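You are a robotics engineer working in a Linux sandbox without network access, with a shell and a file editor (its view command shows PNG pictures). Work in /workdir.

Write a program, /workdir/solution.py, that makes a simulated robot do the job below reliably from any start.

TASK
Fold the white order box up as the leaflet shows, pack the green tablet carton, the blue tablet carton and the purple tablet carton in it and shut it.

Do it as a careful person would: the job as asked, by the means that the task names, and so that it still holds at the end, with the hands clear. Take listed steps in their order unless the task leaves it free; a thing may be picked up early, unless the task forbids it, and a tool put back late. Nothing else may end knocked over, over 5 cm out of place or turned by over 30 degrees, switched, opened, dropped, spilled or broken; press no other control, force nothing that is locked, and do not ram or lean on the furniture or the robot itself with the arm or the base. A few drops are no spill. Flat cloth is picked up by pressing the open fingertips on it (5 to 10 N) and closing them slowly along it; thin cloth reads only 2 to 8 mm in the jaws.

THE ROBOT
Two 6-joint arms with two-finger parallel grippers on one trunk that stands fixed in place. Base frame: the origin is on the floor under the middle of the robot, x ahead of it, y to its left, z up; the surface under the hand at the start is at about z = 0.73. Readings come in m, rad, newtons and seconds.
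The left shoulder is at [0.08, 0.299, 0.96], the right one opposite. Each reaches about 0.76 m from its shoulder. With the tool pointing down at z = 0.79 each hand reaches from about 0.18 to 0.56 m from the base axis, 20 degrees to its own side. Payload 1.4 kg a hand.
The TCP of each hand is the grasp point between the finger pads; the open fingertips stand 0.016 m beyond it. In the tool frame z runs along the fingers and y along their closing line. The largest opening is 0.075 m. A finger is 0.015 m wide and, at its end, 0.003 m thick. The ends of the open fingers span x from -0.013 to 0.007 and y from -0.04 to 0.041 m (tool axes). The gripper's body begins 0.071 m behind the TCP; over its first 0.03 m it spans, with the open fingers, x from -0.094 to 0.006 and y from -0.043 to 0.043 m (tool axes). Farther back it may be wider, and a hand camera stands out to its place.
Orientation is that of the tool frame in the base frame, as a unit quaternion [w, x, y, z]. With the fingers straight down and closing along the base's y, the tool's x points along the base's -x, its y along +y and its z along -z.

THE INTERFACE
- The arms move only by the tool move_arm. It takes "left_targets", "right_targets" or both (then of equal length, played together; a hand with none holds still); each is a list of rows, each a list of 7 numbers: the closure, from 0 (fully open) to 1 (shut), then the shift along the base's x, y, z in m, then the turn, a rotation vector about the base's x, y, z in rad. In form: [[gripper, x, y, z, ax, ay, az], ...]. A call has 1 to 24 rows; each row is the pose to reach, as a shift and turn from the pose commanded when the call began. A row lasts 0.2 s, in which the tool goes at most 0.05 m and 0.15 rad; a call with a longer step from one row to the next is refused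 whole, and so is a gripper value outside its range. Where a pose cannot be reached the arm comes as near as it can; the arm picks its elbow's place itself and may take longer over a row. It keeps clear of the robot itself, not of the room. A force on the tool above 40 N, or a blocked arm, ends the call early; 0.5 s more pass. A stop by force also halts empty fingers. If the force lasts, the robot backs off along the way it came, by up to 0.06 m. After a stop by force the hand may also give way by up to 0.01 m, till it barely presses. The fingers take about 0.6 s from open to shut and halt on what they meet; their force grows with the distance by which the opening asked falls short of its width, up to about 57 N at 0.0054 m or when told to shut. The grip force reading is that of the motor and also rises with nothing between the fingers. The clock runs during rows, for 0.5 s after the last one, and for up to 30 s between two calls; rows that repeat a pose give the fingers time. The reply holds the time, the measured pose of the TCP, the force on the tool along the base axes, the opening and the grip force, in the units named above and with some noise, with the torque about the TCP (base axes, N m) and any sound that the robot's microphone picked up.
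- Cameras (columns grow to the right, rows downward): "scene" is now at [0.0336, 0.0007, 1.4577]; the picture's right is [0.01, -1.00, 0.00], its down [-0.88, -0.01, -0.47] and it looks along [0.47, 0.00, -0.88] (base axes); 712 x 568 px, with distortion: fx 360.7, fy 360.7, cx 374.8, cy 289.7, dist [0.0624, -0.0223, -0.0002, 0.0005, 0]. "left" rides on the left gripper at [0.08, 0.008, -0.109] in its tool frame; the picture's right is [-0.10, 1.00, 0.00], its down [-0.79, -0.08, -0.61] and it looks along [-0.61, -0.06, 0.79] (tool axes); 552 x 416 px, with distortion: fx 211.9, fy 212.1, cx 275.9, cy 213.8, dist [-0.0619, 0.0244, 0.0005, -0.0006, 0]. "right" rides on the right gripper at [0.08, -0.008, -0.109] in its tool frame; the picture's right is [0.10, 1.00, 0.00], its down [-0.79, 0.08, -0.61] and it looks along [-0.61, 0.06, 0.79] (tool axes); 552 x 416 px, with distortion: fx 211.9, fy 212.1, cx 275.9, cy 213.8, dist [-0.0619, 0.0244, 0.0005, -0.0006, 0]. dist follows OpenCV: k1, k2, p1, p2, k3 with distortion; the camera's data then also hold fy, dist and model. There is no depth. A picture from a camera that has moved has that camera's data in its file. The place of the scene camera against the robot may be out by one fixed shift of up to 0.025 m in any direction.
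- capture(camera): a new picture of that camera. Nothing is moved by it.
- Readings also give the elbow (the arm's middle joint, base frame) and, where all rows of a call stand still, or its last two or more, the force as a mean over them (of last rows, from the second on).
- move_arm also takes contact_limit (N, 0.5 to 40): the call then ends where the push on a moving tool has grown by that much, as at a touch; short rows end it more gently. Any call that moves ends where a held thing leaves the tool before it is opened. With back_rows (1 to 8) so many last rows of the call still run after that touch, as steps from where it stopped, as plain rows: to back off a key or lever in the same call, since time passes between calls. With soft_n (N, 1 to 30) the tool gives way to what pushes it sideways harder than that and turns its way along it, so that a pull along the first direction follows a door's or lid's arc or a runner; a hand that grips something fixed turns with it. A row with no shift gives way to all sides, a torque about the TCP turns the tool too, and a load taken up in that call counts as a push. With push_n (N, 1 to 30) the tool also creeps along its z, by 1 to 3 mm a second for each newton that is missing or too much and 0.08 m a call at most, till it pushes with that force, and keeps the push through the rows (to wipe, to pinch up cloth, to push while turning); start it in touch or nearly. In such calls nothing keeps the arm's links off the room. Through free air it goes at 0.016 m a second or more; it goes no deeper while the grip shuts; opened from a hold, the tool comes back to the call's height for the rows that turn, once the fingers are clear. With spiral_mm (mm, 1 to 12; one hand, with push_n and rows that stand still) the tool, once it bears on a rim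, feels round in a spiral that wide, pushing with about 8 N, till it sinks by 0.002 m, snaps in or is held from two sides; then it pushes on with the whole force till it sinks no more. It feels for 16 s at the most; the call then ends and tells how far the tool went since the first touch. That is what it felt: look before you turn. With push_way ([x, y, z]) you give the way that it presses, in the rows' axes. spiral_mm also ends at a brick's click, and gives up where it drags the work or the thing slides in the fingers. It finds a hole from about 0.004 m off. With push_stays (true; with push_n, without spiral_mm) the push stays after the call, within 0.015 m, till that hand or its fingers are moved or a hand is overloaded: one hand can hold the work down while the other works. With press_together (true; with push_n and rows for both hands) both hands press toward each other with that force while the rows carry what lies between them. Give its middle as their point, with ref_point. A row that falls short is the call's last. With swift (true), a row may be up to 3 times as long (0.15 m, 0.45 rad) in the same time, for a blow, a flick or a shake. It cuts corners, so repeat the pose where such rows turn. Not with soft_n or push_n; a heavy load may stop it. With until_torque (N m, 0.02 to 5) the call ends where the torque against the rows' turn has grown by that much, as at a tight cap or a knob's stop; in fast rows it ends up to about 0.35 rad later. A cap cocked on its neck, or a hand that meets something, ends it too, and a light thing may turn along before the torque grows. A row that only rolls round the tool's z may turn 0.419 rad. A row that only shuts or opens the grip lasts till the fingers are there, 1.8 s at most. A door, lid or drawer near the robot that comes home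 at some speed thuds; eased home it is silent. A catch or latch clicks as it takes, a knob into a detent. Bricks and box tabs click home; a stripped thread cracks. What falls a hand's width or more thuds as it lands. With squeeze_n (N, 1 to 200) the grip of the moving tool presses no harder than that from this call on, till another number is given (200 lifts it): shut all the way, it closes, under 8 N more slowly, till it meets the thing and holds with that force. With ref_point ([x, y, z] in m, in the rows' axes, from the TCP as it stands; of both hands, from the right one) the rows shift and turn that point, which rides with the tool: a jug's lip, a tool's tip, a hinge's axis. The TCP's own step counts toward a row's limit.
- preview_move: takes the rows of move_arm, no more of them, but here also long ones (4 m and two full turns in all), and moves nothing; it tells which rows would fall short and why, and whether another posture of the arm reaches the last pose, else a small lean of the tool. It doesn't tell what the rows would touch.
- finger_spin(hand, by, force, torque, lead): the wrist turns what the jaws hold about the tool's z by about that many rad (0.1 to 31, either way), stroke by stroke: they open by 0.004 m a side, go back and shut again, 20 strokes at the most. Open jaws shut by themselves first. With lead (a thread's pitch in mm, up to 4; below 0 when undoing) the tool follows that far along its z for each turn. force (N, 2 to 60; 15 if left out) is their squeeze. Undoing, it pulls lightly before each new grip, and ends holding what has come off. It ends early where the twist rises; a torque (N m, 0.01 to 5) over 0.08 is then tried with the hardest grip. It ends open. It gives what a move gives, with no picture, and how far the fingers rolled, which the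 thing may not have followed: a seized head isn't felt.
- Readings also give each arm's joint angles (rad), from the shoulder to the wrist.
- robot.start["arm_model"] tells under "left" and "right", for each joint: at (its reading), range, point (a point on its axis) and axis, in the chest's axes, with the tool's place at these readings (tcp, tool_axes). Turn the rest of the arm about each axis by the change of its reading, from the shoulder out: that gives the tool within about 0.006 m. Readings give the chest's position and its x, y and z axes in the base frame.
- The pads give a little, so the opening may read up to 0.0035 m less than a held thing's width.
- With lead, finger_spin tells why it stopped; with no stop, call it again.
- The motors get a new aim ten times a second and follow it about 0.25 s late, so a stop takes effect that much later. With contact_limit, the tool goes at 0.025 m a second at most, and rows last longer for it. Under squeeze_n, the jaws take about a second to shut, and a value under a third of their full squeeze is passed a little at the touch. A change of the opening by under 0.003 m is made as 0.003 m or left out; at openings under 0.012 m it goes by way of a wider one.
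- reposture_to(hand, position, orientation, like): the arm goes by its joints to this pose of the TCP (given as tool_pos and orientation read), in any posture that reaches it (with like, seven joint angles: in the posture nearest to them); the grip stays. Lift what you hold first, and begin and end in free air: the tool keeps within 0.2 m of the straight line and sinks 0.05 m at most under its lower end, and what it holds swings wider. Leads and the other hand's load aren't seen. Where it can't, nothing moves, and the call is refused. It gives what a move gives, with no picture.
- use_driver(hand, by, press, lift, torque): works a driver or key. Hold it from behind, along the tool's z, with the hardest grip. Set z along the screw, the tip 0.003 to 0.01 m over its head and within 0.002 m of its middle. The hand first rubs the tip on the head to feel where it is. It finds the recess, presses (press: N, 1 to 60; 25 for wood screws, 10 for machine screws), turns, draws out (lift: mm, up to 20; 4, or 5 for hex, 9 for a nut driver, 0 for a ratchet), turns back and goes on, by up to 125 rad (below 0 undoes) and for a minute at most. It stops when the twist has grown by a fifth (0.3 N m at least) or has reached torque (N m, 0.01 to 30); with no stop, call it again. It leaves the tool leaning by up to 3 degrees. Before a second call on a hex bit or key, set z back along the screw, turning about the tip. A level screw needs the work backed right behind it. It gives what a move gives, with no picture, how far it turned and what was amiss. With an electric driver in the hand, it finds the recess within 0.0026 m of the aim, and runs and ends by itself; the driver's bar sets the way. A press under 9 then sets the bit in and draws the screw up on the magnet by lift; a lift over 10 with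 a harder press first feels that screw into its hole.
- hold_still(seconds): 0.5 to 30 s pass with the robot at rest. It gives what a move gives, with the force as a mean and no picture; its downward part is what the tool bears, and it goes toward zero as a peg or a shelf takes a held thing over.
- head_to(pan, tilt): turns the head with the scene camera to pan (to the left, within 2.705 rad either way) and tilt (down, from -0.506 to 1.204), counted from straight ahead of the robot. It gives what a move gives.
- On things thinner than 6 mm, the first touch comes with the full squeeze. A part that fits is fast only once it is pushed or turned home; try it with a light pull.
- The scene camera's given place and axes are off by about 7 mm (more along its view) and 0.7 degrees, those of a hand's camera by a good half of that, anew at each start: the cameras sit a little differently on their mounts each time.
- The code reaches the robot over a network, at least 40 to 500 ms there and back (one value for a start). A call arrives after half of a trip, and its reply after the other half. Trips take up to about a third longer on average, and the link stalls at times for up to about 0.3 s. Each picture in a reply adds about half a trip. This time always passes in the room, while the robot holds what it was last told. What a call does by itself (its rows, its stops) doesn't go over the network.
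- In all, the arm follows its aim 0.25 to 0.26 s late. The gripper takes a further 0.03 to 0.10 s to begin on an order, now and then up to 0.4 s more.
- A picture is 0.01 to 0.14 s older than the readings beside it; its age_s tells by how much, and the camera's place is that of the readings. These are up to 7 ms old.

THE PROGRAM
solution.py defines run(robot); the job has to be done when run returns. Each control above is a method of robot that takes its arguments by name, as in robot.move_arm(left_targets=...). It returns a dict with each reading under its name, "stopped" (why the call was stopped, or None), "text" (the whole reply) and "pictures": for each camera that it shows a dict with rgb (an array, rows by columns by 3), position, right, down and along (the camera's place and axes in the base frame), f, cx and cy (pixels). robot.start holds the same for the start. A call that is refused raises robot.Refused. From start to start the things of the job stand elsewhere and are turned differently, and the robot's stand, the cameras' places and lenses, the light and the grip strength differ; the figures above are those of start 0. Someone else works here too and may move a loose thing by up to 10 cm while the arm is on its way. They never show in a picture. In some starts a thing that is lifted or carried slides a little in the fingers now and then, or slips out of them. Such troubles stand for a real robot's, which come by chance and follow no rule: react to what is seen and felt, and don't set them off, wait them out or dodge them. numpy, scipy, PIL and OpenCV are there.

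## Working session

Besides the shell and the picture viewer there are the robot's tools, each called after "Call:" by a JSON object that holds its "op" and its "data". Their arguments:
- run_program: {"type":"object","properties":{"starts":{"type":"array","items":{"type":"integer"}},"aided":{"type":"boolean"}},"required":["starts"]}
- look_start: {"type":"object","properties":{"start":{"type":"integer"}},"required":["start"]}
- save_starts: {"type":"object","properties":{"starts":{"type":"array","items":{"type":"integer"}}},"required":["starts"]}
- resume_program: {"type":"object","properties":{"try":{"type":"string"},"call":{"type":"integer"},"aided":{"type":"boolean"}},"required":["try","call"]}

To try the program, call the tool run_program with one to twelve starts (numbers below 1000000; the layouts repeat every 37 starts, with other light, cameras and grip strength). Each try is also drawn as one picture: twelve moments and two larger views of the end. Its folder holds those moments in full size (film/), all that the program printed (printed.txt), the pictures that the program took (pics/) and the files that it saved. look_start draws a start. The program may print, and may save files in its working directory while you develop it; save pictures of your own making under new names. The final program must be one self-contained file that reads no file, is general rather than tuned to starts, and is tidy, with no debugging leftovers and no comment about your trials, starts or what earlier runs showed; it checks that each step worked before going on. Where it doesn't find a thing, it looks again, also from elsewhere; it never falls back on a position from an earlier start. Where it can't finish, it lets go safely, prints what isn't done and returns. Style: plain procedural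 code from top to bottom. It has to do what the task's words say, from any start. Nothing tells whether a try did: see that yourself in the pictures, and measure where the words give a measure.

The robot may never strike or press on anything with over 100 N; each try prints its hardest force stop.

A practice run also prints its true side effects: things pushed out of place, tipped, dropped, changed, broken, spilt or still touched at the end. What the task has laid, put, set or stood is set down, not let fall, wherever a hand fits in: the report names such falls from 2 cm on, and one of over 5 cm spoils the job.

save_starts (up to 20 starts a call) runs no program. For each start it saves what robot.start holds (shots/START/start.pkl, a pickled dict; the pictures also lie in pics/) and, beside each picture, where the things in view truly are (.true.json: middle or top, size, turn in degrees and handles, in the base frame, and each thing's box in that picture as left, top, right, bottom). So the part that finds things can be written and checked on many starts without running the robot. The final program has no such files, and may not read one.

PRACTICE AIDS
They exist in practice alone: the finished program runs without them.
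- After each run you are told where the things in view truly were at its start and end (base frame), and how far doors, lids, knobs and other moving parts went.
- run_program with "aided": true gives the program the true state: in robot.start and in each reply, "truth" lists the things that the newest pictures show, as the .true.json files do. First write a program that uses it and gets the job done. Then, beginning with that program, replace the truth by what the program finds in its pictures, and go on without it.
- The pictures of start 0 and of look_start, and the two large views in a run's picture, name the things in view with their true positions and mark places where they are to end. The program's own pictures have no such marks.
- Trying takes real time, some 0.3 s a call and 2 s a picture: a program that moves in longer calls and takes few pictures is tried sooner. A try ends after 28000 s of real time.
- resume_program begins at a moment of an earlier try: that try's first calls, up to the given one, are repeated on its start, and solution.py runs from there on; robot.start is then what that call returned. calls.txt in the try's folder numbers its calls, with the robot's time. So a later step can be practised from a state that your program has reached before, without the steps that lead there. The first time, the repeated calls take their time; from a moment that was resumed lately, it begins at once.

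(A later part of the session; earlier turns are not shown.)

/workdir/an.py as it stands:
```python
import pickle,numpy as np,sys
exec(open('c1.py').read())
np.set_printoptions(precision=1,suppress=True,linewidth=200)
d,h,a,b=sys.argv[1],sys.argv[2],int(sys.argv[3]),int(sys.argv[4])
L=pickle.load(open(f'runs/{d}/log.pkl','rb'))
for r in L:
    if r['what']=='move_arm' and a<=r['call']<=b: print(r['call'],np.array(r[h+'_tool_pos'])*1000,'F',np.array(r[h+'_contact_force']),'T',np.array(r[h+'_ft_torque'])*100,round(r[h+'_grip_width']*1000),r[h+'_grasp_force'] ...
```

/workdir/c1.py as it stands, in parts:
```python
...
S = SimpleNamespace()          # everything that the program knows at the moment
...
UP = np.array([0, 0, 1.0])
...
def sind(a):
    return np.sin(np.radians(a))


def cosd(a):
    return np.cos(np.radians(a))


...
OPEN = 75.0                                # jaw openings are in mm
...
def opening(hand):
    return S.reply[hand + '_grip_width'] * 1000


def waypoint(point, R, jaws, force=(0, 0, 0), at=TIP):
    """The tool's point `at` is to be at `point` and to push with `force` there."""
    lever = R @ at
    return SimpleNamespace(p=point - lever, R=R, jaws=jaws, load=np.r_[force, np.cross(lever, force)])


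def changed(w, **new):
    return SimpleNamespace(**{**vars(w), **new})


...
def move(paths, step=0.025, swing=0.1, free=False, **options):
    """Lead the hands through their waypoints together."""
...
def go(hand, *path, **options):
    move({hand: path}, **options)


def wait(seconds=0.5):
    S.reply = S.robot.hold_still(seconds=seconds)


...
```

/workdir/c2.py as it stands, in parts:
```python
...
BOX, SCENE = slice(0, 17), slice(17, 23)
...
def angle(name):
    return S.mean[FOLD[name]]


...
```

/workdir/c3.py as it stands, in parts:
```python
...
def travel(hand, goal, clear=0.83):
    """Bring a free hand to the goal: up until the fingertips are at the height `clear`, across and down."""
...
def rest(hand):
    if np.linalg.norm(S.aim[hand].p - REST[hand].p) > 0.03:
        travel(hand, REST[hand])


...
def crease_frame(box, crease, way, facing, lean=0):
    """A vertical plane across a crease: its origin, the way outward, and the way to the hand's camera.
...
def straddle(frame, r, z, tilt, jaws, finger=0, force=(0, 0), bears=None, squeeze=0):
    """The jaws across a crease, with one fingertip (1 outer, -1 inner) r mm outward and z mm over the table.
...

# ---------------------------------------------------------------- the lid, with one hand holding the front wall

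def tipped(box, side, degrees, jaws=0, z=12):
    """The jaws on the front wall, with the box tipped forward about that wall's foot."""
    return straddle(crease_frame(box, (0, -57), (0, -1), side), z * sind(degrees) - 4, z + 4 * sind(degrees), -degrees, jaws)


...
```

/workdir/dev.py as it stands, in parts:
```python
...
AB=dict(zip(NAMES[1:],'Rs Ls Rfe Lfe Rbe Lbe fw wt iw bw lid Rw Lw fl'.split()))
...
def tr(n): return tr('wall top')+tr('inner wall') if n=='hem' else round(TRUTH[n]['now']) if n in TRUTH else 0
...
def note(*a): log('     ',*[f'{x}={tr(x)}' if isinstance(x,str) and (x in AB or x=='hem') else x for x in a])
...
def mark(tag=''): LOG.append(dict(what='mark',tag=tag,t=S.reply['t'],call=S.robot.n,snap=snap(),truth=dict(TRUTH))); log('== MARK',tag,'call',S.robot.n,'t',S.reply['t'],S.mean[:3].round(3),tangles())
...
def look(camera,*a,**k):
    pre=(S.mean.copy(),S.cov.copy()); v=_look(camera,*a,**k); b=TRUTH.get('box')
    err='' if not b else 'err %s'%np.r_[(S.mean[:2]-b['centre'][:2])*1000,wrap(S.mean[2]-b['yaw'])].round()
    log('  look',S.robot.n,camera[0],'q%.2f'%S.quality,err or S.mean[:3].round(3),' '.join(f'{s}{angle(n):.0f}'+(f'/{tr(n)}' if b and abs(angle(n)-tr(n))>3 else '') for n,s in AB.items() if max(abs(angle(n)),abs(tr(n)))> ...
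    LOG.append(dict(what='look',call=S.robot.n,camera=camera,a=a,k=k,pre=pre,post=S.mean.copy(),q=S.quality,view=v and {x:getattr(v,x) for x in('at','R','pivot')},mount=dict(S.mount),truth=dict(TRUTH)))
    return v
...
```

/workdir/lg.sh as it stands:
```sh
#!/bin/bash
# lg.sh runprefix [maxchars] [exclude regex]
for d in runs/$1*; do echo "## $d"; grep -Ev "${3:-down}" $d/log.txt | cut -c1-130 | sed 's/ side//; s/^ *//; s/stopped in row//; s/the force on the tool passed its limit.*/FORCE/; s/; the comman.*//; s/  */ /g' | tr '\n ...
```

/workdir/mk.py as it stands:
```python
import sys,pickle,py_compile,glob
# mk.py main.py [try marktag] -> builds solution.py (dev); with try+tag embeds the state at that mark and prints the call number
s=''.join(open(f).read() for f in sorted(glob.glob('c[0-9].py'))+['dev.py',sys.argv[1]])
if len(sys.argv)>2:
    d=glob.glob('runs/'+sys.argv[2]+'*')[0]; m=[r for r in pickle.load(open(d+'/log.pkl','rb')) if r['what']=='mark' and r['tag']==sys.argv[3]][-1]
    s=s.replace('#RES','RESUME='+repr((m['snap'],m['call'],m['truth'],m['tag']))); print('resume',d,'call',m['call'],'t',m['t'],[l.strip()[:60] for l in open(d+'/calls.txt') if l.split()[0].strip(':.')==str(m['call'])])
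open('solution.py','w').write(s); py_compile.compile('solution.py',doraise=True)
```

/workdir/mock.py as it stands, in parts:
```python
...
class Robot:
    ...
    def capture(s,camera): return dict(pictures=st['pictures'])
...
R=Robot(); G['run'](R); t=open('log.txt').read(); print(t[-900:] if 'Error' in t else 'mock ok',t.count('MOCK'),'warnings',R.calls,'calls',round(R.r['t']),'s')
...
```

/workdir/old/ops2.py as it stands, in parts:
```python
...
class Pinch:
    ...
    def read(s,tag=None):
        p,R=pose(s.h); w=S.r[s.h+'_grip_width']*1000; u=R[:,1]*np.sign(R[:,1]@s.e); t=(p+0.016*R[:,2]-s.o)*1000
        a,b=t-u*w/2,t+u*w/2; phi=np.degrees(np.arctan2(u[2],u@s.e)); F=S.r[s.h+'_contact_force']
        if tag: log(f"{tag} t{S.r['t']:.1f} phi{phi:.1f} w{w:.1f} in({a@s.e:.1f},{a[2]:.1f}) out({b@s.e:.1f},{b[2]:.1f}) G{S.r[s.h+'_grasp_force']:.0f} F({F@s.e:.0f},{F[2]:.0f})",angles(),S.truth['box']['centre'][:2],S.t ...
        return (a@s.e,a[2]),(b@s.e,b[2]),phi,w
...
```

```bash
cd /workdir && ls runs/047_start4/film; python3 an.py 047_start4 right 590 600 'back wall,lid,lid flap'; python3 an.py 047_start4 left 587 600 'back wall,lid,lid flap'
```

```text
00_846s.png
01_846s.png
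02_846s.png
03_892s.png
04_892s.png
05_892s.png
06_892s.png
07_892s.png
08_892s.png
09_906s.png
10_906s.png
11_906s.png
590 [ 359.3 -206.   786.3] F [0.5 0.1 1. ] T [-6.  8. -4.] 50 0.1 [0, 0, 102]
591 [ 362.  -205.8  785.4] F [-0.7 -0.4  0.5] T [-4.  2.  0.] 50 0.0 [0, 0, 102]
592 [ 366.8 -142.   794.9] F [ 1.4  0.3 -0.7] T [-1. -4. 10.] 50 0.0 [0, -2, 108]
593 [ 365.5 -140.8  793.2] F [ 1.1 -2.1 -1.8] T [-2. -1.  1.] 50 1.5 [0, 8, 103]
594 [ 366.2 -127.1  819.9] F [ 2.1 -3.2  0.6] T [-16.  -9.   2.] 50 0.4 [0, 14, 103]
595 [367.8 -98.2 856.3] F [ 0.7 -3.1  2.9] T [-21.   0.   4.] 50 0.5 [0, 28, 102]
596 [363.1 -54.4 880.5] F [ 0.9 -1.7 -1. ] T [ 0. -2.  3.] 47 0.1 [0, 50, 102]
597 [357.9 -13.6 883.5] F [-2.1  0.4 -0.3] T [ 3. -7.  6.] 35 0.2 [7, 15, 102]
598 [359.7   3.7 874.9] F [-2.9 -1.4 -0.7] T [ 2. -3.  2.] 30 0.1 [7, 15, 102]
599 [357.2  -0.3 871.8] F [-1.6 -1.7  0.2] T [ 4. -2.  3.] 30 0.0 [8, 15, 102]
600 [358.9  16.6 866.2] F [-2.2 -1.2  0.5] T [ 0. -1.  5.] 27 0.0 [8, 15, 102]
587 [360.8  92.4 756.7] F [-0.9  1.   1.1] T [ 0.  3. -3.] 40 0.1 [0, 0, 102]
588 [360.6  92.7 756.5] F [-1.5  1.8  0.5] T [-2.  1. -2.] 15 0.1 [0, 0, 102]
590 [360.7  92.7 756.4] F [-1.8  0.6  0.5] T [-5. -5.  0.] 9 36.6 [0, 0, 102]
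591 [362.3 100.  757.1] F [ 0.9 -0.3  0.8] T [  6. -17.  10.] 9 37.0 [0, 0, 102]
592 [365.8 111.8 757.1] F [ 1.8 -0.4 -0.6] T [ 4.  1. -1.] 9 36.8 [0, -2, 108]
593 [364.5 101.2 762.7] F [-3.5  4.1  0.1] T [-11.  -1.  -5.] 9 36.3 [0, 8, 103]
594 [363.9 104.3 762.6] F [-2.5  4.9  0.8] T [-10.   0.  -4.] 9 36.6 [0, 14, 103]
595 [364.  105.8 762.6] F [-2.9  4.4  1. ] T [ -5. -22. -12.] 9 37.1 [0, 28, 102]
596 [363.6 102.4 762.5] F [-2.5  3.4 -0.7] T [ 2. -2. -3.] 9 36.9 [0, 50, 102]
597 [366.   93.7 763.1] F [-2.1  1.9  0.6] T [ 9.  3. -5.] 9 37.0 [7, 15, 102]
598 [366.1  93.6 763.1] F [-1.1  1.2  0.2] T [ 7. -1. -2.] 9 37.0 [7, 15, 102]
599 [364.1 151.1 860.4] F [ 2.8 -0.6 -0.9] T [-3. -2.  5.] 35 0.0 [8, 15, 102]
600 [362.1 149.7 861.7] F [ 3.2 -0.6 -0.7] T [ 1. -3.  1.] 35 0.1 [8, 15, 102]
```

View /workdir/runs/047_start4/film.png

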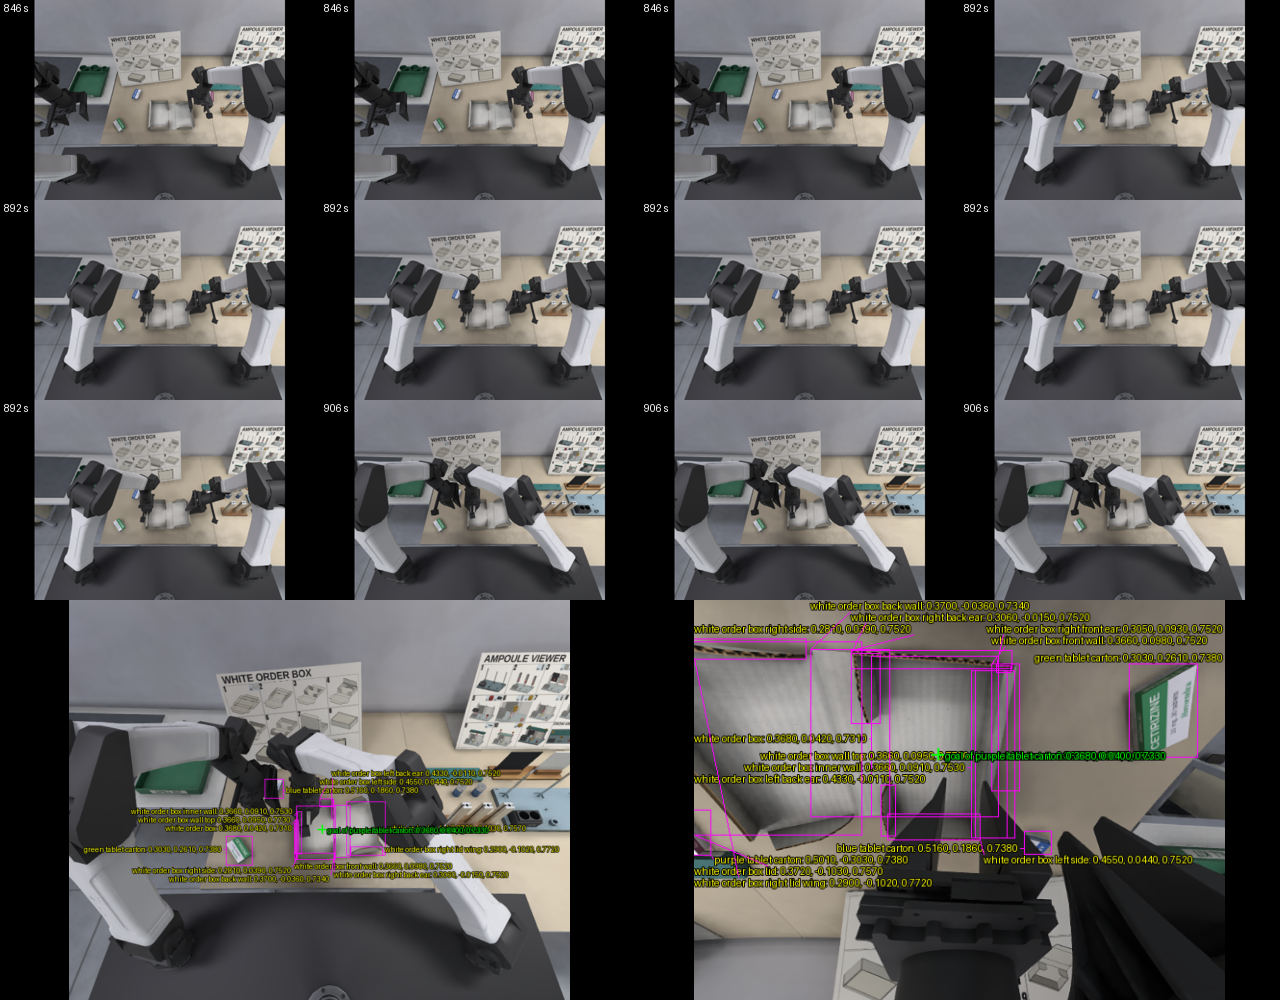

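```bash
cd /workdir && python3 - <<'E'
s=open('c3.py').read()
s=s[:s.index('def tipped(')]
s+='''def tipped(box, side, degrees, jaws=0, z=12, press=0):
    """The jaws on the front wall, with the box tipped forward about that wall's foot."""
    return straddle(crease_frame(box, (0, -57), (0, -1), side), z * sind(degrees) - 4, z + 4 * sind(degrees), -degrees, jaws,
                    force=(0, -press))


# Lid and back wall together folded by so much: the fingertip's distance from the lid's crease,
# the hand's tilt, the jaws, and the push forward and down.
LID_PATH = np.array([(20, 68, -62, 75, 0.5, -1.5), (45, 68, -62, 75, 1.4, -1.4), (70, 72, -55, 60, 2, -0.6), (90, 80, -45, 36, 2.2, 0),
                     (105, 83, -30, 27, 1.4, 2), (135, 83, -5, 27, 0.4, 2.5), (160, 83, 0, 27, 0.2, 2.5), (180, 83, -3, 27, 0.4, 4)])


def lid_pose(box, side, fold, off=0, push=0, back=0):
    """One fingertip on the lid's outside, or `off` mm from it and `back` mm toward its end."""
    far, tilt, jaws, forward, down = (np.interp(fold, LID_PATH[:, 0], column) for column in LID_PATH[:, 1:].T)
    wall, far = min(fold, 90), far + back
    r = 41 * cosd(wall) + far * cosd(fold) + (1.5 + off) * sind(fold)
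    z = 1.5 + 41 * sind(wall) + far * sind(fold) - (1.5 + off) * cosd(fold)
    return straddle(crease_frame(box, (0, 56.5), (0, 1), side), r, z, tilt, jaws, 1, (-forward * push, -down * push))
'''
open('c3.py','w').write(s)
E
cat > m4.py <<'E'
def ta(): 
    b=TRUTH['box']; return ' '.join(f'{a}{tr(n)}' for n,a in AB.items() if a in('bw','lid','Rw','Lw','fl','fw')),b['centre'],b['yaw'],b['tilt']
def main(tag):
    H,W='left','right'
    if tag=='flap2':
        travel(H,tipped(S.mean[BOX],1,0,OPEN,60)); look(H); box=S.mean[BOX]
        go(H,tipped(box,1,0,40,60),tipped(box,1,0,40),free=True); go(H,tipped(box,1,0),squeeze_n=40); wait(1); note('held',opening(H))
        travel(W,lid_pose(box,-1,6,0,0,70)); 
        go(H,tipped(box,1,7),tipped(box,1,15)); note(*ta())
        go(W,lid_pose(box,-1,6,0,0,70),lid_pose(box,-1,6),free=True); note(*ta()); 
        move({W:[lid_pose(box,-1,13),lid_pose(box,-1,20,push=1)],H:[tipped(box,1,7),tipped(box,1,0)]}); note(*ta())
        go(H,tipped(box,1,0,press=12)); note(*ta()); mark('lifted'); tag='lifted'
    if tag=='lifted':
        box=S.mean[BOX]
        for f in (30,50,70,88,100):
            go(W,lid_pose(box,-1,f-10,push=1),lid_pose(box,-1,f,push=1)); note(f,*ta())
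        mark('over'); tag='over'
    if tag=='over':
        box=S.mean[BOX]
        go(H,tipped(box,1,0),*[tipped(box,1,0,35)]*3,tipped(box,1,0,35,55),tipped(box,1,25,35,120),squeeze_n=200); rest(H); note('left',*ta())
        for f in (110,122,135,150,160):
            go(W,lid_pose(box,-1,f-7,push=1),lid_pose(box,-1,f,push=1)); note(f,*ta())
        mark('alone')
        for f in (170,180):
            go(W,lid_pose(box,-1,f,push=1)); note(f,*ta())
        go(W,lid_pose(box,-1,180,push=3)); note(*ta()); mark('pressed')
        wait(8)
        go(W,lid_pose(box,-1,180),lid_pose(box,-1,180,60)); note(*ta()); wait(2); note(*ta())
E
python3 mk.py m4.py 047 flap2 && python3 mock.py 4
```

```text
resume runs/047_start4 call 583 t 875.0 ['583 875.0 s capture']
mock ok 0 warnings 24 calls 38 s
== MARK lifted call 9 t 15.0 [   0.37     0.04  -179.041] 
== MARK over call 14 t 20.7 [   0.37     0.04  -179.041] 
== MARK alone call 21 t 33.0 [   0.37     0.04  -179.041] 
== MARK pressed call 24 t 35.9 [   0.37     0.04  -179.041] 
```

Call:
{"op": "resume_program", "data": {"try": "047_start4", "call": 583, "aided": true}}

```text
start 4: the program ran to its end; ended at 926 s after 29 calls; force stops 0; side effects: none; picture: runs/048_start4/film.png
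truly, at the start (base frame, m): white order box middle [0.359, 0.01, 0.731], turned -93.0 degrees; green tablet carton middle [0.303, 0.261, 0.738], turned -142.0 degrees; white order box inside top [0.361, 0.01, 0.733], turned -93.0 degrees; blue tablet carton middle [0.516, 0.186, 0.738], turned -15.0 degrees; purple tablet carton middle [0.472, -0.189, 0.738], turned 132.0 degrees; white order box right front ear middle [0.275, -0.093, 0.731], turned to -0.0 degrees (shut 90.0, open 0.0); white order box right side middle [0.354, -0.097, 0.731], turned to 0.0 degrees (shut 90.0, open 0.0); white order box right back ear middle [0.43, -0.1, 0.731], turned to 0.0 degrees (shut 90.0, open 0.0); white order box front wall middle [0.282, 0.014, 0.731], turned to -0.0 degrees (shut 90.0, open 0.0); white order box wall top middle [0.258, 0.015, 0.731], turned to -0.0 degrees (shut 90.0, open 0.0); white order box inner wall middle [0.234, 0.016, 0.731], turned to 0.0 degrees (shut 90.0, open 0.0); white order box back wall middle [0.436, 0.006, 0.731], turned to -0.0 degrees (shut 90.0, open 0.0); white order box left front ear middle [0.286, 0.121, 0.731], turned to -0.0 degrees (shut 90.0, open 0.0); white order box left side middle [0.364, 0.117, 0.731], turned to 0.0 degrees (shut 90.0, open 0.0); white order box right lid wing middle [0.506, -0.094, 0.731], turned to 0.0 degrees (shut 90.0, open 0.0); white order box lid middle [0.508, 0.003, 0.731], turned to -0.0 degrees (shut 90.0, open 0.0)
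truly, at the end (base frame, m): white order box middle [0.372, 0.136, 0.731], turned 179.0 degrees; green tablet carton middle [0.303, 0.261, 0.738], turned -142.0 degrees; white order box inside top [0.372, 0.134, 0.733], turned 179.0 degrees; blue tablet carton middle [0.516, 0.186, 0.738], turned -15.0 degrees; purple tablet carton middle [0.501, -0.303, 0.738], turned 171.0 degrees; white order box lid middle [0.369, 0.009, 0.792], turned to 0.8 degrees (shut 90.0, open 0.0); white order box lid flap middle [0.368, -0.017, 0.835], turned to 102.8 degrees (shut 90.0, open 0.0); white order box right lid wing middle [0.287, 0.019, 0.805], turned to 90.9 degrees (shut 90.0, open 0.0); white order box back wall middle [0.37, 0.063, 0.745], turned to 40.3 degrees (shut 90.0, open 0.0); white order box right back ear middle [0.307, 0.083, 0.752], turned to 88.6 degrees (shut 90.0, open 0.0); white order box left back ear middle [0.434, 0.08, 0.752], turned to 88.7 degrees (shut 90.0, open 0.0); white order box left lid wing middle [0.451, 0.015, 0.805], turned to 88.9 degrees (shut 90.0, open 0.0); white order box right side middle [0.285, 0.138, 0.752], turned to 88.9 degrees (shut 90.0, open 0.0); white order box wall top middle [0.373, 0.189, 0.773], turned to 88.3 degrees (shut 90.0, open 0.0); white order box inner wall middle [0.373, 0.185, 0.753], turned to 90.7 degrees (shut 90.0, open 0.0); white order box left side middle [0.459, 0.134, 0.752], turned to 88.9 degrees (shut 90.0, open 0.0)
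truly, parts that move: white order box right front ear turns from 90 (shut) to 0 (open) degrees: -0 at the start, -0 to 90 on the way, 89.5 at the end; white order box right side turns from 90 (shut) to 0 (open) degrees: 0 at the start, 0 to 88.9 on the way, 88.9 at the end; white order box right back ear turns from 90 (shut) to 0 (open) degrees: 0 at the start, 0 to 88.6 on the way, 88.6 at the end; white order box front wall turns from 90 (shut) to 0 (open) degrees: -0 at the start, -0 to 90.6 on the way, 89.3 at the end; white order box wall top turns from 90 (shut) to 0 (open) degrees: -0 at the start, -0 to 88.3 on the way, 88.3 at the end; white order box inner wall turns from 90 (shut) to 0 (open) degrees: 0 at the start, 0 to 93.8 on the way, 90.7 at the end; white order box back wall turns from 90 (shut) to 0 (open) degrees: -0 at the start, -0.1 to 41.2 on the way, 40.3 at the end; white order box left front ear turns from 90 (shut) to 0 (open) degrees: -0 at the start, -0 to 90 on the way, 89.5 at the end
```

```bash
cd /workdir && ./lg.sh 048 4500 'down' | sed 's/Rs[89][0-9/]* Ls[89][0-9/]* //g; s/Rfe[0-9/]* Lfe[0-9/]* //g'
```

```text
## runs/048_start4
look 586 l q0.86 err [7. 3. 0.] Rbe89 Lbe88 fw91 wt84 iw92 Rw93 Lw92/89 fl105|held 8.8|fw89 bw0 lid0 Rw91 Lw89 fl102 [0.362, 0.041, 0.746] -179.0 14|fw89 bw0 lid0 Rw91 Lw89 fl105 [0.363, 0.042, 0.745] 180.0 14|fw90 bw9 lid7 Rw91 Lw89 fl103 [0.372, 0.028, 0.746] -179.0 3|fw91 bw12 lid9 Rw91 Lw89 fl103 [0.369, 0.031, 0.734] -178.0 2|== MARK lifted call 594 t 893.2 [ 0.369 0.04 -178.84 ] Rbe87 Lbe88 fw91 wt88 iw93 bw12 lid9 Rw91 Lw89 |30 fw91 bw12 lid10 Rw91 Lw89 fl102 [0.369, 0.031, 0.734] -178.0 3|50 fw91 bw12 lid10 Rw91 Lw89 fl102 [0.369, 0.031, 0.734] -178.0 3|70 fw90 bw12 lid9 Rw91 Lw89 fl102 [0.369, 0.031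, 0.734] -178.0 3|88 fw90 bw12 lid9 Rw91 Lw89 fl102 [0.369, 0.031, 0.734] -178.0 3|100 fw90 bw12 lid11 Rw91 Lw89 fl102 [0.369, 0.031, 0.734] -178.0 2|== MARK over call 599 t 898.7 [ 0.369 0.04 -178.84 ] Rbe87 Lbe88 fw90 wt88 iw92 bw12 lid11 Rw91 Lw89 f|left fw89 bw41 lid1 Rw91 Lw89 fl103 [0.372, 0.137, 0.731] 179.0 0|110 fw89 bw41 lid1 Rw91 Lw89 fl103 [0.372, 0.137, 0.731] 179.0 0|122 fw89 bw41 lid1 Rw91 Lw89 fl103 [0.372, 0.137, 0.731] 179.0 0|135 fw89 bw41 lid1 Rw91 Lw89 fl103 [0.372, 0.137, 0.731] 179.0 0|150 fw89 bw41 lid1 Rw91 Lw89 fl103 [0.372, 0.137, 0.731] 179.0 0|160 fw89 bw41 lid1 Rw91 Lw89 fl103 [0.372, 0.137, 0.731] 179.0 0|== MARK alone call 606 t 910.8 [ 0.369 0.04 -178.84 ] Rbe89 Lbe89 fw89 wt88 iw91 bw41 Rw91 Lw89 fl103|170 fw89 bw41 lid1 Rw91 Lw89 fl103 [0.372, 0.137, 0.731] 179.0 0|180 fw89 bw41 lid1 Rw91 Lw89 fl103 [0.372, 0.137, 0.731] 179.0 0|fw89 bw41 lid1 Rw91 Lw89 fl103 [0.372, 0.137, 0.731] 179.0 0|== MARK pressed call 609 t 913.3 [ 0.369 0.04 -178.84 ] Rbe89 Lbe89 fw89 wt88 iw91 bw41 Rw91 Lw89 fl10|fw89 bw40 lid1 Rw91 Lw89 fl103 [0.372, 0.136, 0.731] 179.0 0|fw89 bw40 lid1 Rw91 Lw89 fl103 [0.372, 0.136, 0.731] 179.0 0|END 926.0 Rbe89 Lbe89 fw89 wt88 iw91 bw40 Rw91 Lw89 fl103|
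```

```bash
cd /workdir && python3 an.py 048_start4 right 590 603 'back wall,lid,lid flap'; python3 an.py 048_start4 left 591 603 'back wall,lid,lid flap'; ls runs/048_start4/film runs/048_start4/pics | tail -30 | tr '\n' ' '
```

```text
590 [ 364.7 -194.2  791.1] F [-2.   0.4  1.2] T [-3.  5.  0.] 75 0.0 [0, 0, 102]
591 [ 367.2 -194.2  790.5] F [-1.4  1.   2.1] T [-1.  5.  3.] 75 0.0 [0, 0, 102]
592 [ 360.  -122.7  780.1] F [ 1.3 -0.8 -1.8] T [2. 1. 2.] 75 0.0 [0, 0, 105]
593 [ 366.3 -116.9  803.8] F [ 1.4 -0.6 -3.3] T [9. 1. 5.] 75 0.0 [9, 7, 103]
594 [ 366.1 -116.8  803.9] F [ 1.  -1.  -1.9] T [ 7. -3.  1.] 75 0.1 [12, 9, 103]
595 [ 366.3 -109.3  820.7] F [ 0.8 -2.2 -2.4] T [-3. -4.  4.] 75 0.0 [12, 10, 102]
596 [369.5 -83.8 853.4] F [-0.5 -0.7 -2.5] T [-1.  2.  2.] 72 0.9 [12, 10, 102]
597 [367.8 -52.4 867.9] F [-0.3 -0.5 -2.1] T [-4. -9.  2.] 60 0.1 [12, 9, 102]
598 [365.6 -18.4 873.7] F [-1.9 -1.4 -0.2] T [-4. -6.  6.] 39 0.2 [12, 9, 102]
599 [366.6  -3.6 870.5] F [-2.6 -2.3  0.1] T [ 1. -3.  6.] 30 0.1 [12, 11, 102]
600 [366.   -4.9 869. ] F [-2.7 -1.2  0. ] T [ 5. -1.  3.] 30 0.1 [12, 1, 103]
601 [366.   -4.6 869. ] F [-2.7 -0.8 -0.2] T [3. 3. 3.] 30 0.0 [41, 1, 103]
602 [364.7  10.1 863.9] F [-2.1 -2.2  0.2] T [ 3. -3.  1.] 27 0.1 [41, 1, 103]
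603 [366.5  27.1 853.6] F [-1.7 -2.4  0.4] T [ 4. -3.  3.] 27 0.1 [41, 1, 103]
591 [363.   99.3 756.5] F [ 1.7 -0.8  1.3] T [  3. -17.   8.] 9 36.7 [0, 0, 102]
592 [364.4 100.3 755.5] F [ 1.6 -0.7 -1.2] T [ 9.  4. -2.] 9 36.3 [0, 0, 105]
593 [370.8  82.9 766.8] F [-1.2  1.4  1. ] T [-17.  -2.  -3.] 9 37.2 [9, 7, 103]
594 [368.   85.4 755. ] F [0.  2.2 8.1] T [-20.   0.   1.] 9 36.5 [12, 9, 103]
595 [368.   85.5 755. ] F [-0.6  1.3  7.7] T [-30.   7.   0.] 9 36.5 [12, 10, 102]
596 [368.   85.7 755. ] F [-0.3  1.5  7.5] T [-25.   0.   5.] 9 37.1 [12, 10, 102]
597 [368.   85.7 754.9] F [-1.4 -0.3  7. ] T [-15.  -1.  -3.] 9 37.2 [12, 9, 102]
598 [368.   85.9 754.9] F [-0.4  0.5  7.6] T [-7. 14. -7.] 9 37.0 [12, 9, 102]
599 [368.   86.2 754.9] F [-1.   0.3  7.6] T [-9.  6. -6.] 9 36.7 [12, 11, 102]
600 [364.3 149.3 861.6] F [ 1.6 -0.3 -0.6] T [-2. -1.  1.] 35 0.2 [12, 1, 103]
601 [271.  378.3 928.4] F [1.7 0.7 0.1] T [ 0. -4.  1.] 75 0.0 [41, 1, 103]
602 [270.7 378.5 928.4] F [2.5 0.3 0.5] T [1. 2. 1.] 75 0.0 [41, 1, 103]
603 [270.6 378.5 928.3] F [1.7 0.1 1.2] T [-4. -1.  4.] 75 0.1 [41, 1, 103]
runs/048_start4/film: 00_846s.png 01_846s.png 02_846s.png 03_890s.png 04_890s.png 05_890s.png 06_890s.png 07_890s.png 08_890s.png 09_926s.png 10_926s.png 11_926s.png  runs/048_start4/pics: 651_right.json 651_right.png 654_left.json 654_left.png 
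```

```bash
cd /workdir && python3 - <<'E'
s=open('c3.py').read()
s=s[:s.index('# Lid and back wall together')]
s+='''def stop_pose(box, side, tilt, jaws, z=14, r=1.5, push=0):
    """The outer fingertip in front of the front wall, so that the box can't slide away."""
    return straddle(crease_frame(box, (0, -56.5), (0, -1), side), r, z, tilt, jaws, 1, (-push, 0))


def lid_pose(box, side, fold, push=0, off=0, far=76):
    """The shut fingers `off` mm from the lid's outside and `far` mm from its crease.

    `fold` is the angle of lid and back wall together.
    """
    wall, off = min(fold, 90), off + 3.5
    r = 41 * cosd(wall) + far * cosd(fold) + off * sind(fold)
    z = 1.5 + 41 * sind(wall) + far * sind(fold) - off * cosd(fold)
    way = fold + np.interp(fold, (60, 100, 140, 180), (0, 25, 25, -10))
    return straddle(crease_frame(box, (0, 56.5), (0, 1), side), r, z, np.interp(fold, (45, 90, 135, 180), (-62, -45, -25, -15)), 0,
                    force=(-push * sind(way), push * cosd(way)))
'''
open('c3.py','w').write(s)
E
cat > m4.py <<'E'
def ta(): 
    S.robot.capture(camera='scene'); b=TRUTH['box']; return ' '.join(f'{a}{tr(n)}' for n,a in AB.items() if a in('bw','lid','Rw','Lw','fl','fw')),b['centre'],b['yaw'],b['tilt']
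def main(tag):
    H,W='left','right'
    if tag=='flap2':
        travel(H,tipped(S.mean[BOX],1,0,OPEN,60)); look(H); box=S.mean[BOX]
        go(H,tipped(box,1,0,40,60),tipped(box,1,0,40),free=True); go(H,tipped(box,1,0),squeeze_n=40); wait(1); note('held',opening(H))
        travel(W,lid_pose(box,-1,9,far=135)); 
        go(H,tipped(box,1,7),tipped(box,1,15))
        go(W,lid_pose(box,-1,9,far=135),lid_pose(box,-1,9,far=68),free=True); note(*ta()); 
        move({W:[lid_pose(box,-1,14,far=68),lid_pose(box,-1,20,1.5,far=70)],H:[tipped(box,1,7),tipped(box,1,0,press=4)]})
        go(H,tipped(box,1,0,press=12)); note(*ta()); mark('lifted'); tag='lifted'
    if tag=='lifted':
        box=S.mean[BOX]
        for f in (50,100):
            go(W,*[lid_pose(box,-1,f-d,2) for d in(30,20,10,0) if f-d>25]); note(f,*ta())
        mark('over'); tag='over'
    if tag=='over':
        box=S.mean[BOX]
        go(H,tipped(box,1,0),stop_pose(box,1,0,26,push=2),stop_pose(box,1,-28,26,push=2),squeeze_n=200); note('stop',*ta())
        for f in (112,125,140):
            go(W,lid_pose(box,-1,f-6,3),lid_pose(box,-1,f,3)); note(f,*ta())
        mark('stop')
        go(H,stop_pose(box,1,-28,30,r=5),stop_pose(box,1,-40,30,50,25),stop_pose(box,1,-40,30,70,90)); rest(H); note('left',*ta())
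        for f in (150,160):
            go(W,lid_pose(box,-1,f-5,3),lid_pose(box,-1,f,3)); note(f,*ta())
        mark('alone')
        for f in (170,180):
            go(W,lid_pose(box,-1,f,4)); note(f,*ta())
        go(W,lid_pose(box,-1,180,12)); note(*ta()); mark('pressed')
        wait(8)
        go(W,lid_pose(box,-1,180),lid_pose(box,-1,180,off=60)); note(*ta()); wait(2); note(*ta())
E
python3 mk.py m4.py 047 flap2 && python3 mock.py 4
```

```text
resume runs/047_start4 call 583 t 875.0 ['583 875.0 s capture']
mock ok 0 warnings 22 calls 36 s
== MARK lifted call 11 t 15.2 [   0.37     0.04  -179.041] 
== MARK over call 15 t 18.2 [   0.37     0.04  -179.041] 
== MARK stop call 23 t 23.8 [   0.37     0.04  -179.041] 
== MARK alone call 30 t 31.2 [   0.37     0.04  -179.041] 
== MARK pressed call 36 t 34.1 [   0.37     0.04  -179.041] 
```

Call:
{"op": "resume_program", "data": {"try": "047_start4", "call": 583, "aided": true}}

```text
start 4: the program ran to its end; ended at 888 s after 7 calls; force stops 0; side effects: order box front is still touched; order box inner is still touched; av post1 is still touched; picture: runs/049_start4/film.png
truly, at the start (base frame, m): white order box middle [0.359, 0.01, 0.731], turned -93.0 degrees; green tablet carton middle [0.303, 0.261, 0.738], turned -142.0 degrees; white order box inside top [0.361, 0.01, 0.733], turned -93.0 degrees; blue tablet carton middle [0.516, 0.186, 0.738], turned -15.0 degrees; purple tablet carton middle [0.472, -0.189, 0.738], turned 132.0 degrees; white order box right front ear middle [0.275, -0.093, 0.731], turned to -0.0 degrees (shut 90.0, open 0.0); white order box right side middle [0.354, -0.097, 0.731], turned to 0.0 degrees (shut 90.0, open 0.0); white order box right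 back ear middle [0.43, -0.1, 0.731], turned to 0.0 degrees (shut 90.0, open 0.0); white order box front wall middle [0.282, 0.014, 0.731], turned to -0.0 degrees (shut 90.0, open 0.0); white order box wall top middle [0.258, 0.015, 0.731], turned to -0.0 degrees (shut 90.0, open 0.0); white order box inner wall middle [0.234, 0.016, 0.731], turned to 0.0 degrees (shut 90.0, open 0.0); white order box back wall middle [0.436, 0.006, 0.731], turned to -0.0 degrees (shut 90.0, open 0.0); white order box left front ear middle [0.286, 0.121, 0.731], turned to -0.0 degrees (shut 90.0, open 0.0); white order box left side middle [0.364, 0.117, 0.731], turned to 0.0 degrees (shut 90.0, open 0.0); white order box right lid wing middle [0.506, -0.094, 0.731], turned to 0.0 degrees (shut 90.0, open 0.0); white order box lid middle [0.508, 0.003, 0.731], turned to -0.0 degrees (shut 90.0, open 0.0)
truly, at the end (base frame, m): white order box middle [0.362, 0.038, 0.732], turned -179.0 degrees; green tablet carton middle [0.303, 0.261, 0.738], turned -142.0 degrees; white order box inside top [0.362, 0.036, 0.733], turned -179.0 degrees; blue tablet carton middle [0.516, 0.186, 0.738], turned -15.0 degrees; purple tablet carton middle [0.501, -0.303, 0.738], turned 171.0 degrees; white order box inner wall middle [0.361, 0.088, 0.753], turned to 93.7 degrees (shut 90.0, open 0.0); white order box front wall middle [0.361, 0.095, 0.752], turned to 89.4 degrees (shut 90.0, open 0.0); white order box wall top middle [0.361, 0.092, 0.773], turned to 87.0 degrees (shut 90.0, open 0.0); white order box right front ear middle [0.3, 0.09, 0.753], turned to 89.5 degrees (shut 90.0, open 0.0); white order box lid flap middle [0.367, -0.159, 0.747], turned to 102.5 degrees (shut 90.0, open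 0.0); white order box left side middle [0.449, 0.04, 0.752], turned to 88.8 degrees (shut 90.0, open 0.0); white order box right side middle [0.275, 0.036, 0.752], turned to 88.8 degrees (shut 90.0, open 0.0); white order box lid middle [0.366, -0.111, 0.732], turned to 0.0 degrees (shut 90.0, open 0.0); white order box left back ear middle [0.427, -0.015, 0.752], turned to 87.4 degrees (shut 90.0, open 0.0); white order box right back ear middle [0.3, -0.018, 0.752], turned to 87.2 degrees (shut 90.0, open 0.0); white order box back wall middle [0.364, -0.039, 0.732], turned to -0.0 degrees (shut 90.0, open 0.0)
truly, parts that move: white order box right front ear turns from 90 (shut) to 0 (open) degrees: -0 at the start, -0 to 89.5 on the way, 89.5 at the end; white order box right side turns from 90 (shut) to 0 (open) degrees: 0 at the start, 0 to 88.8 on the way, 88.8 at the end; white order box right back ear turns from 90 (shut) to 0 (open) degrees: 0 at the start, 0 to 87.3 on the way, 87.2 at the end; white order box front wall turns from 90 (shut) to 0 (open) degrees: -0 at the start, -0 to 89.4 on the way, 89.4 at the end; white order box wall top turns from 90 (shut) to 0 (open) degrees: -0 at the start, -0 to 87 on the way, 87 at the end; white order box inner wall turns from 90 (shut) to 0 (open) degrees: 0 at the start, 0 to 93.7 on the way, 93.7 at the end; white order box back wall turns from 90 (shut) to 0 (open) degrees: -0 at the start, -0.1 to -0 on the way, -0 at the end; white order box left front ear turns from 90 (shut) to 0 (open) degrees: -0 at the start, -0 to 89.5 on the way, 89.5 at the end
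```

```bash
cd /workdir && ./lg.sh 049 4500 'down' | sed 's/Rs[89][0-9/]* Ls[89][0-9/]* //g; s/Rfe[0-9/]* Lfe[0-9/]* //g'
```

```text
## runs/049_start4
look 586 l q0.84 err [7. 3. 0.] Rbe89 Lbe88 fw91 wt84 iw92 Rw92 Lw92/89 fl105|held 8.8|!! 590 887.8 13 (right hand): the arm was blocked (hand on something outside); the comma ['the right wrist leant|Error move:228 < go:235 < travel:661 < main:1052 < run:1042 Halted(' 13 (right hand): the arm was blocked (hand on s|END 887.8 Rbe87 Lbe87 fw89 wt87 iw94 Rw91 Lw89 fl102|
```

```bash
cd /workdir && sed -i 's/np.interp(fold, (45, 90, 135, 180), (-62, -45, -25, -15))/np.interp(fold, (20, 45, 90, 135, 180), (-50, -58, -45, -25, -15))/' c3.py && python3 - <<'E'
s=open('m4.py').read()
s=s.replace("note('held',opening(H))\n","note('held',opening(H))\n        S.mean[:2]+=[0,.035]; go(H,tipped(box,1,0))\n").replace('far=135','far=120')
open('m4.py','w').write(s)
E
python3 mk.py m4.py 047 flap2 && python3 mock.py 4
```

```text
resume runs/047_start4 call 583 t 875.0 ['583 875.0 s capture']
mock ok 0 warnings 23 calls 36 s
== MARK lifted call 12 t 15.7 [   0.37     0.075 -179.041] 
== MARK over call 16 t 18.7 [   0.37     0.075 -179.041] 
== MARK stop call 24 t 24.3 [   0.37     0.075 -179.041] 
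== MARK alone call 31 t 30.9 [   0.37     0.075 -179.041] 
== MARK pressed call 37 t 33.8 [   0.37     0.075 -179.041] 
```

Call:
{"op": "resume_program", "data": {"try": "047_start4", "call": 583, "aided": true}}

```text
start 4: the program ran to its end; ended at 925 s after 44 calls; force stops 0; side effects: none; picture: runs/050_start4/film.png
truly, at the start (base frame, m): white order box middle [0.359, 0.01, 0.731], turned -93.0 degrees; green tablet carton middle [0.303, 0.261, 0.738], turned -142.0 degrees; white order box inside top [0.361, 0.01, 0.733], turned -93.0 degrees; blue tablet carton middle [0.516, 0.186, 0.738], turned -15.0 degrees; purple tablet carton middle [0.472, -0.189, 0.738], turned 132.0 degrees; white order box right front ear middle [0.275, -0.093, 0.731], turned to -0.0 degrees (shut 90.0, open 0.0); white order box right side middle [0.354, -0.097, 0.731], turned to 0.0 degrees (shut 90.0, open 0.0); white order box right back ear middle [0.43, -0.1, 0.731], turned to 0.0 degrees (shut 90.0, open 0.0); white order box front wall middle [0.282, 0.014, 0.731], turned to -0.0 degrees (shut 90.0, open 0.0); white order box wall top middle [0.258, 0.015, 0.731], turned to -0.0 degrees (shut 90.0, open 0.0); white order box inner wall middle [0.234, 0.016, 0.731], turned to 0.0 degrees (shut 90.0, open 0.0); white order box back wall middle [0.436, 0.006, 0.731], turned to -0.0 degrees (shut 90.0, open 0.0); white order box left front ear middle [0.286, 0.121, 0.731], turned to -0.0 degrees (shut 90.0, open 0.0); white order box left side middle [0.364, 0.117, 0.731], turned to 0.0 degrees (shut 90.0, open 0.0); white order box right lid wing middle [0.506, -0.094, 0.731], turned to 0.0 degrees (shut 90.0, open 0.0); white order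 box lid middle [0.508, 0.003, 0.731], turned to -0.0 degrees (shut 90.0, open 0.0)
truly, at the end (base frame, m): white order box middle [0.346, 0.258, 0.731], turned -172.0 degrees; green tablet carton middle [0.297, 0.331, 0.738], turned -172.0 degrees; white order box inside top [0.347, 0.257, 0.733], turned -172.0 degrees; blue tablet carton middle [0.516, 0.186, 0.738], turned -15.0 degrees; purple tablet carton middle [0.501, -0.303, 0.738], turned 171.0 degrees; white order box lid flap middle [0.367, 0.105, 0.833], turned to 102.7 degrees (shut 90.0, open 0.0); white order box lid middle [0.363, 0.132, 0.791], turned to 0.3 degrees (shut 90.0, open 0.0); white order box right lid wing middle [0.281, 0.128, 0.803], turned to 90.9 degrees (shut 90.0, open 0.0); white order box left lid wing middle [0.444, 0.15, 0.803], turned to 88.9 degrees (shut 90.0, open 0.0); white order box back wall middle [0.356, 0.186, 0.745], turned to 39.5 degrees (shut 90.0, open 0.0); white order box right back ear middle [0.291, 0.196, 0.752], turned to 88.2 degrees (shut 90.0, open 0.0); white order box left back ear middle [0.417, 0.213, 0.752], turned to 88.4 degrees (shut 90.0, open 0.0); white order box wall top middle [0.339, 0.311, 0.773], turned to 89.0 degrees (shut 90.0, open 0.0); white order box right front ear middle [0.279, 0.303, 0.752], turned to 89.5 degrees (shut 90.0, open 0.0); white order box front wall middle [0.339, 0.315, 0.752], turned to 89.3 degrees (shut 90.0, open 0.0); white order box inner wall middle [0.34, 0.308, 0.752], turned to 90.0 degrees (shut 90.0, open 0.0)
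truly, parts that move: white order box right front ear turns from 90 (shut) to 0 (open) degrees: -0 at the start, -0 to 90.1 on the way, 89.5 at the end; white order box right side turns from 90 (shut) to 0 (open) degrees: 0 at the start, 0 to 88.9 on the way, 88.9 at the end; white order box right back ear turns from 90 (shut) to 0 (open) degrees: 0 at the start, 0 to 91.1 on the way, 88.2 at the end; white order box front wall turns from 90 (shut) to 0 (open) degrees: -0 at the start, -0 to 90.6 on the way, 89.3 at the end; white order box wall top turns from 90 (shut) to 0 (open) degrees: -0 at the start, -0 to 89 on the way, 89 at the end; white order box inner wall turns from 90 (shut) to 0 (open) degrees: 0 at the start, 0 to 93.6 on the way, 90 at the end; white order box back wall turns from 90 (shut) to 0 (open) degrees: -0 at the start, -0.1 to 90.7 on the way, 39.5 at the end; white order box left front ear turns from 90 (shut) to 0 (open) degrees: -0 at the start, -0 to 90.1 on the way, 89.5 at the end
```

```bash
cd /workdir && ./lg.sh 050 4500 'down' | sed 's/Rs[89][0-9/]* Ls[89][0-9/]* //g; s/Rfe[0-9/]* Lfe[0-9/]* //g'
```

```text
## runs/050_start4
look 586 l q0.84 err [7. 3. 0.] Rbe89 Lbe88 fw91 wt84 iw92 Rw92 Lw92/89 fl105|held 8.8|fw89 bw0 lid0 Rw91 Lw89 fl102 [0.364, 0.075, 0.745] -179.0 14|fw91 bw0 lid11 Rw91 Lw89 fl102 [0.368, 0.069, 0.733] -179.0 2|== MARK lifted call 597 t 893.8 [ 0.369 0.075 -178.88 ] Rbe87 Lbe87 fw91 wt88 iw93 lid11 Rw91 Lw89 fl10|50 fw91 bw0 lid12 Rw91 Lw89 fl102 [0.368, 0.069, 0.733] -179.0 2|100 fw90 bw0 lid8 Rw91 Lw89 fl102 [0.368, 0.069, 0.733] -179.0 2|== MARK over call 601 t 896.9 [ 0.369 0.075 -178.88 ] Rbe87 Lbe87 fw90 wt88 iw93 lid8 Rw91 Lw89 fl102|stop fw89 bw48 lid2 Rw91 Lw89 fl102 [0.361, 0.068, 0.769] 180.0 42|112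 fw89 bw69 lid1 Rw91 Lw89 fl102 [0.362, 0.068, 0.77] -180.0 43|125 fw89 bw89 lid1 Rw91 Lw89 fl102 [0.363, 0.069, 0.768] -180.0 41|140 fw90 bw91 lid1 Rw91 Lw89 fl102 [0.364, 0.073, 0.77] -179.0 44|== MARK stop call 609 t 902.3 [ 0.369 0.075 -178.88 ] Rbe91 Lbe91 fw90 wt89 iw90 bw91 Rw91 Lw89 fl102|left fw89 bw49 lid1 Rw91 Lw89 fl102 [0.353, 0.208, 0.731] -172.0 0|150 fw89 bw48 lid1 Rw91 Lw89 fl102 [0.351, 0.22, 0.731] -172.0 0|160 fw89 bw48 lid1 Rw91 Lw89 fl102 [0.35, 0.229, 0.731] -172.0 0|== MARK alone call 616 t 908.6 [ 0.369 0.075 -178.88 ] Rbe88 Lbe89 fw89 wt89 iw90 bw48 Rw91 Lw89 fl102|170 fw89 bw47 lid1 Rw91 Lw89 fl102 [0.349, 0.238, 0.731] -172.0 0|180 fw89 bw45 lid1 Rw91 Lw89 fl102 [0.349, 0.245, 0.731] -172.0 0|fw89 bw39 lid0 Rw91 Lw89 fl103 [0.347, 0.257, 0.734] -172.0 3|== MARK pressed call 622 t 911.6 [ 0.369 0.075 -178.88 ] Rbe88 Lbe88 fw89 wt89 iw90 bw39 Rw91 Lw89 fl10|fw89 bw40 lid0 Rw91 Lw89 fl103 [0.346, 0.258, 0.731] -172.0 0|fw89 bw40 lid0 Rw91 Lw89 fl103 [0.346, 0.258, 0.731] -172.0 0|END 924.5 Rbe88 Lbe88 fw89 wt89 iw90 bw40 Rw91 Lw89 fl103|
```

```bash
cd /workdir && python3 - <<'E'
s=open('c3.py').read()
a=s.index('# ---------------------------------------------------------------- the lid, with one'); b=s.index('def lid_pose')
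s=s[:a]+'''# ---------------------------------------------------------------- the lid, with one hand holding the box down

def weigh_path(box, side, y=-8, z=20):
    """The way of the holding hand over the front wall onto the middle carton."""
    frame = crease_frame(box, (15 * side, y), (0, -1), side)
    return [straddle(frame, back * sind(40), z + back * cosd(40) + up, -40, 0, force=(0, -push))
            for back, up, push in ((70, 12, 0), (2, 8, 0), (0, 0, 0), (0, 0, 13))]


def wing_pose(box, which, fold, jaws, above=0, pull=0):
    """The jaws round a standing wing (1 right), with the back wall folded by so much."""
    frame = crease_frame(box, (which * 81, 56.5 + 104 * cosd(fold) - 21 * sind(fold)), (which, 0), which)
    w = straddle(frame, 0, 104 * sind(fold) + 21 * cosd(fold) - 10 + above, 0, jaws)
    return waypoint(w.p, w.R, jaws, pull * (cosd(fold) * UP - sind(fold) * frame.along), np.zeros(3))


'''+s[b:]
s=s.replace("np.interp(fold, (20, 45, 90, 135, 180), (-50, -58, -45, -25, -15))","np.interp(fold, (45, 90, 135, 180), (-58, -45, -25, -15))")
open('c3.py','w').write(s)
E
cat > m4.py <<'E'
def ta(): 
    S.robot.capture(camera='scene'); b=TRUTH['box']; return ' '.join(f'{a}{tr(n)}' for n,a in AB.items() if a in('bw','lid','Rw','Lw','fl','fw')),b['centre'],b['yaw'],b['tilt']
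def main(tag):
    H,W='left','right'; hp=lambda:weigh_path(S.mean[BOX],1,6,3)
    if tag=='flap2':
        travel(H,changed(hp()[0],jaws=OPEN)); look(H); p=hp()
        go(H,p[0],p[0],p[1],free=True); go(H,*p[2:],step=.005); note(*ta())
        travel(W,wing_pose(S.mean[BOX],1,0,OPEN,50)); look(W); box=S.mean[BOX]
        go(W,wing_pose(box,1,0,30,50),wing_pose(box,1,0,30),free=True)
        go(W,wing_pose(box,1,0,0),squeeze_n=20); wait(1); note('wing',opening(W))
        for f in (36,72):
            go(W,*[wing_pose(box,1,f-d,0,pull=2) for d in(24,12,0)]); note(f,*ta())
        wait(6)
        go(W,wing_pose(box,1,55,0),wing_pose(box,1,40,0),*[wing_pose(box,1,40,30)]*3,wing_pose(box,1,40,30,50),wing_pose(box,1,40,OPEN,50),squeeze_n=200); note(*ta())
        look(W,{'back wall':(10,70)}); mark('lifted'); tag='lifted'
    if tag=='lifted':
        box=S.mean[BOX]; f=angle('back wall')
        travel(W,lid_pose(box,-1,f,0,15,125),.87)
        go(W,lid_pose(box,-1,f,0,12),free=True); note(*ta())
        for f in (70,100,130):
            go(W,*[lid_pose(box,-1,f-d,2 if f<110 else 3) for d in(20,10,0)]); note(f,*ta())
        mark('over'); tag='over'
    if tag=='over':
        box=S.mean[BOX]; p=hp()
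        go(H,*p[2::-1]); go(H,changed(p[0],p=p[0].p-.05*p[0].R[:,2])); note('out',*ta()); rest(H)
        for f in (145,160):
            go(W,lid_pose(box,-1,f-7,3),lid_pose(box,-1,f,3)); note(f,*ta())
        mark('alone')
        for f in (170,180):
            go(W,lid_pose(box,-1,f,4)); note(f,*ta())
        go(W,lid_pose(box,-1,180,12)); note(*ta()); mark('pressed')
        wait(8)
        go(W,lid_pose(box,-1,180),lid_pose(box,-1,180,off=60)); note(*ta()); wait(2); note(*ta())
E
python3 mk.py m4.py 047 flap2 && python3 mock.py 4
```

```text
resume runs/047_start4 call 583 t 875.0 ['583 875.0 s capture']
mock ok 0 warnings 23 calls 42 s
== MARK lifted call 15 t 19.3 [   0.37     0.04  -179.041] 
== MARK over call 24 t 29.0 [   0.37     0.04  -179.041] 
== MARK alone call 32 t 37.9 [   0.37     0.04  -179.041] 
== MARK pressed call 38 t 40.8 [   0.37     0.04  -179.041] 
```

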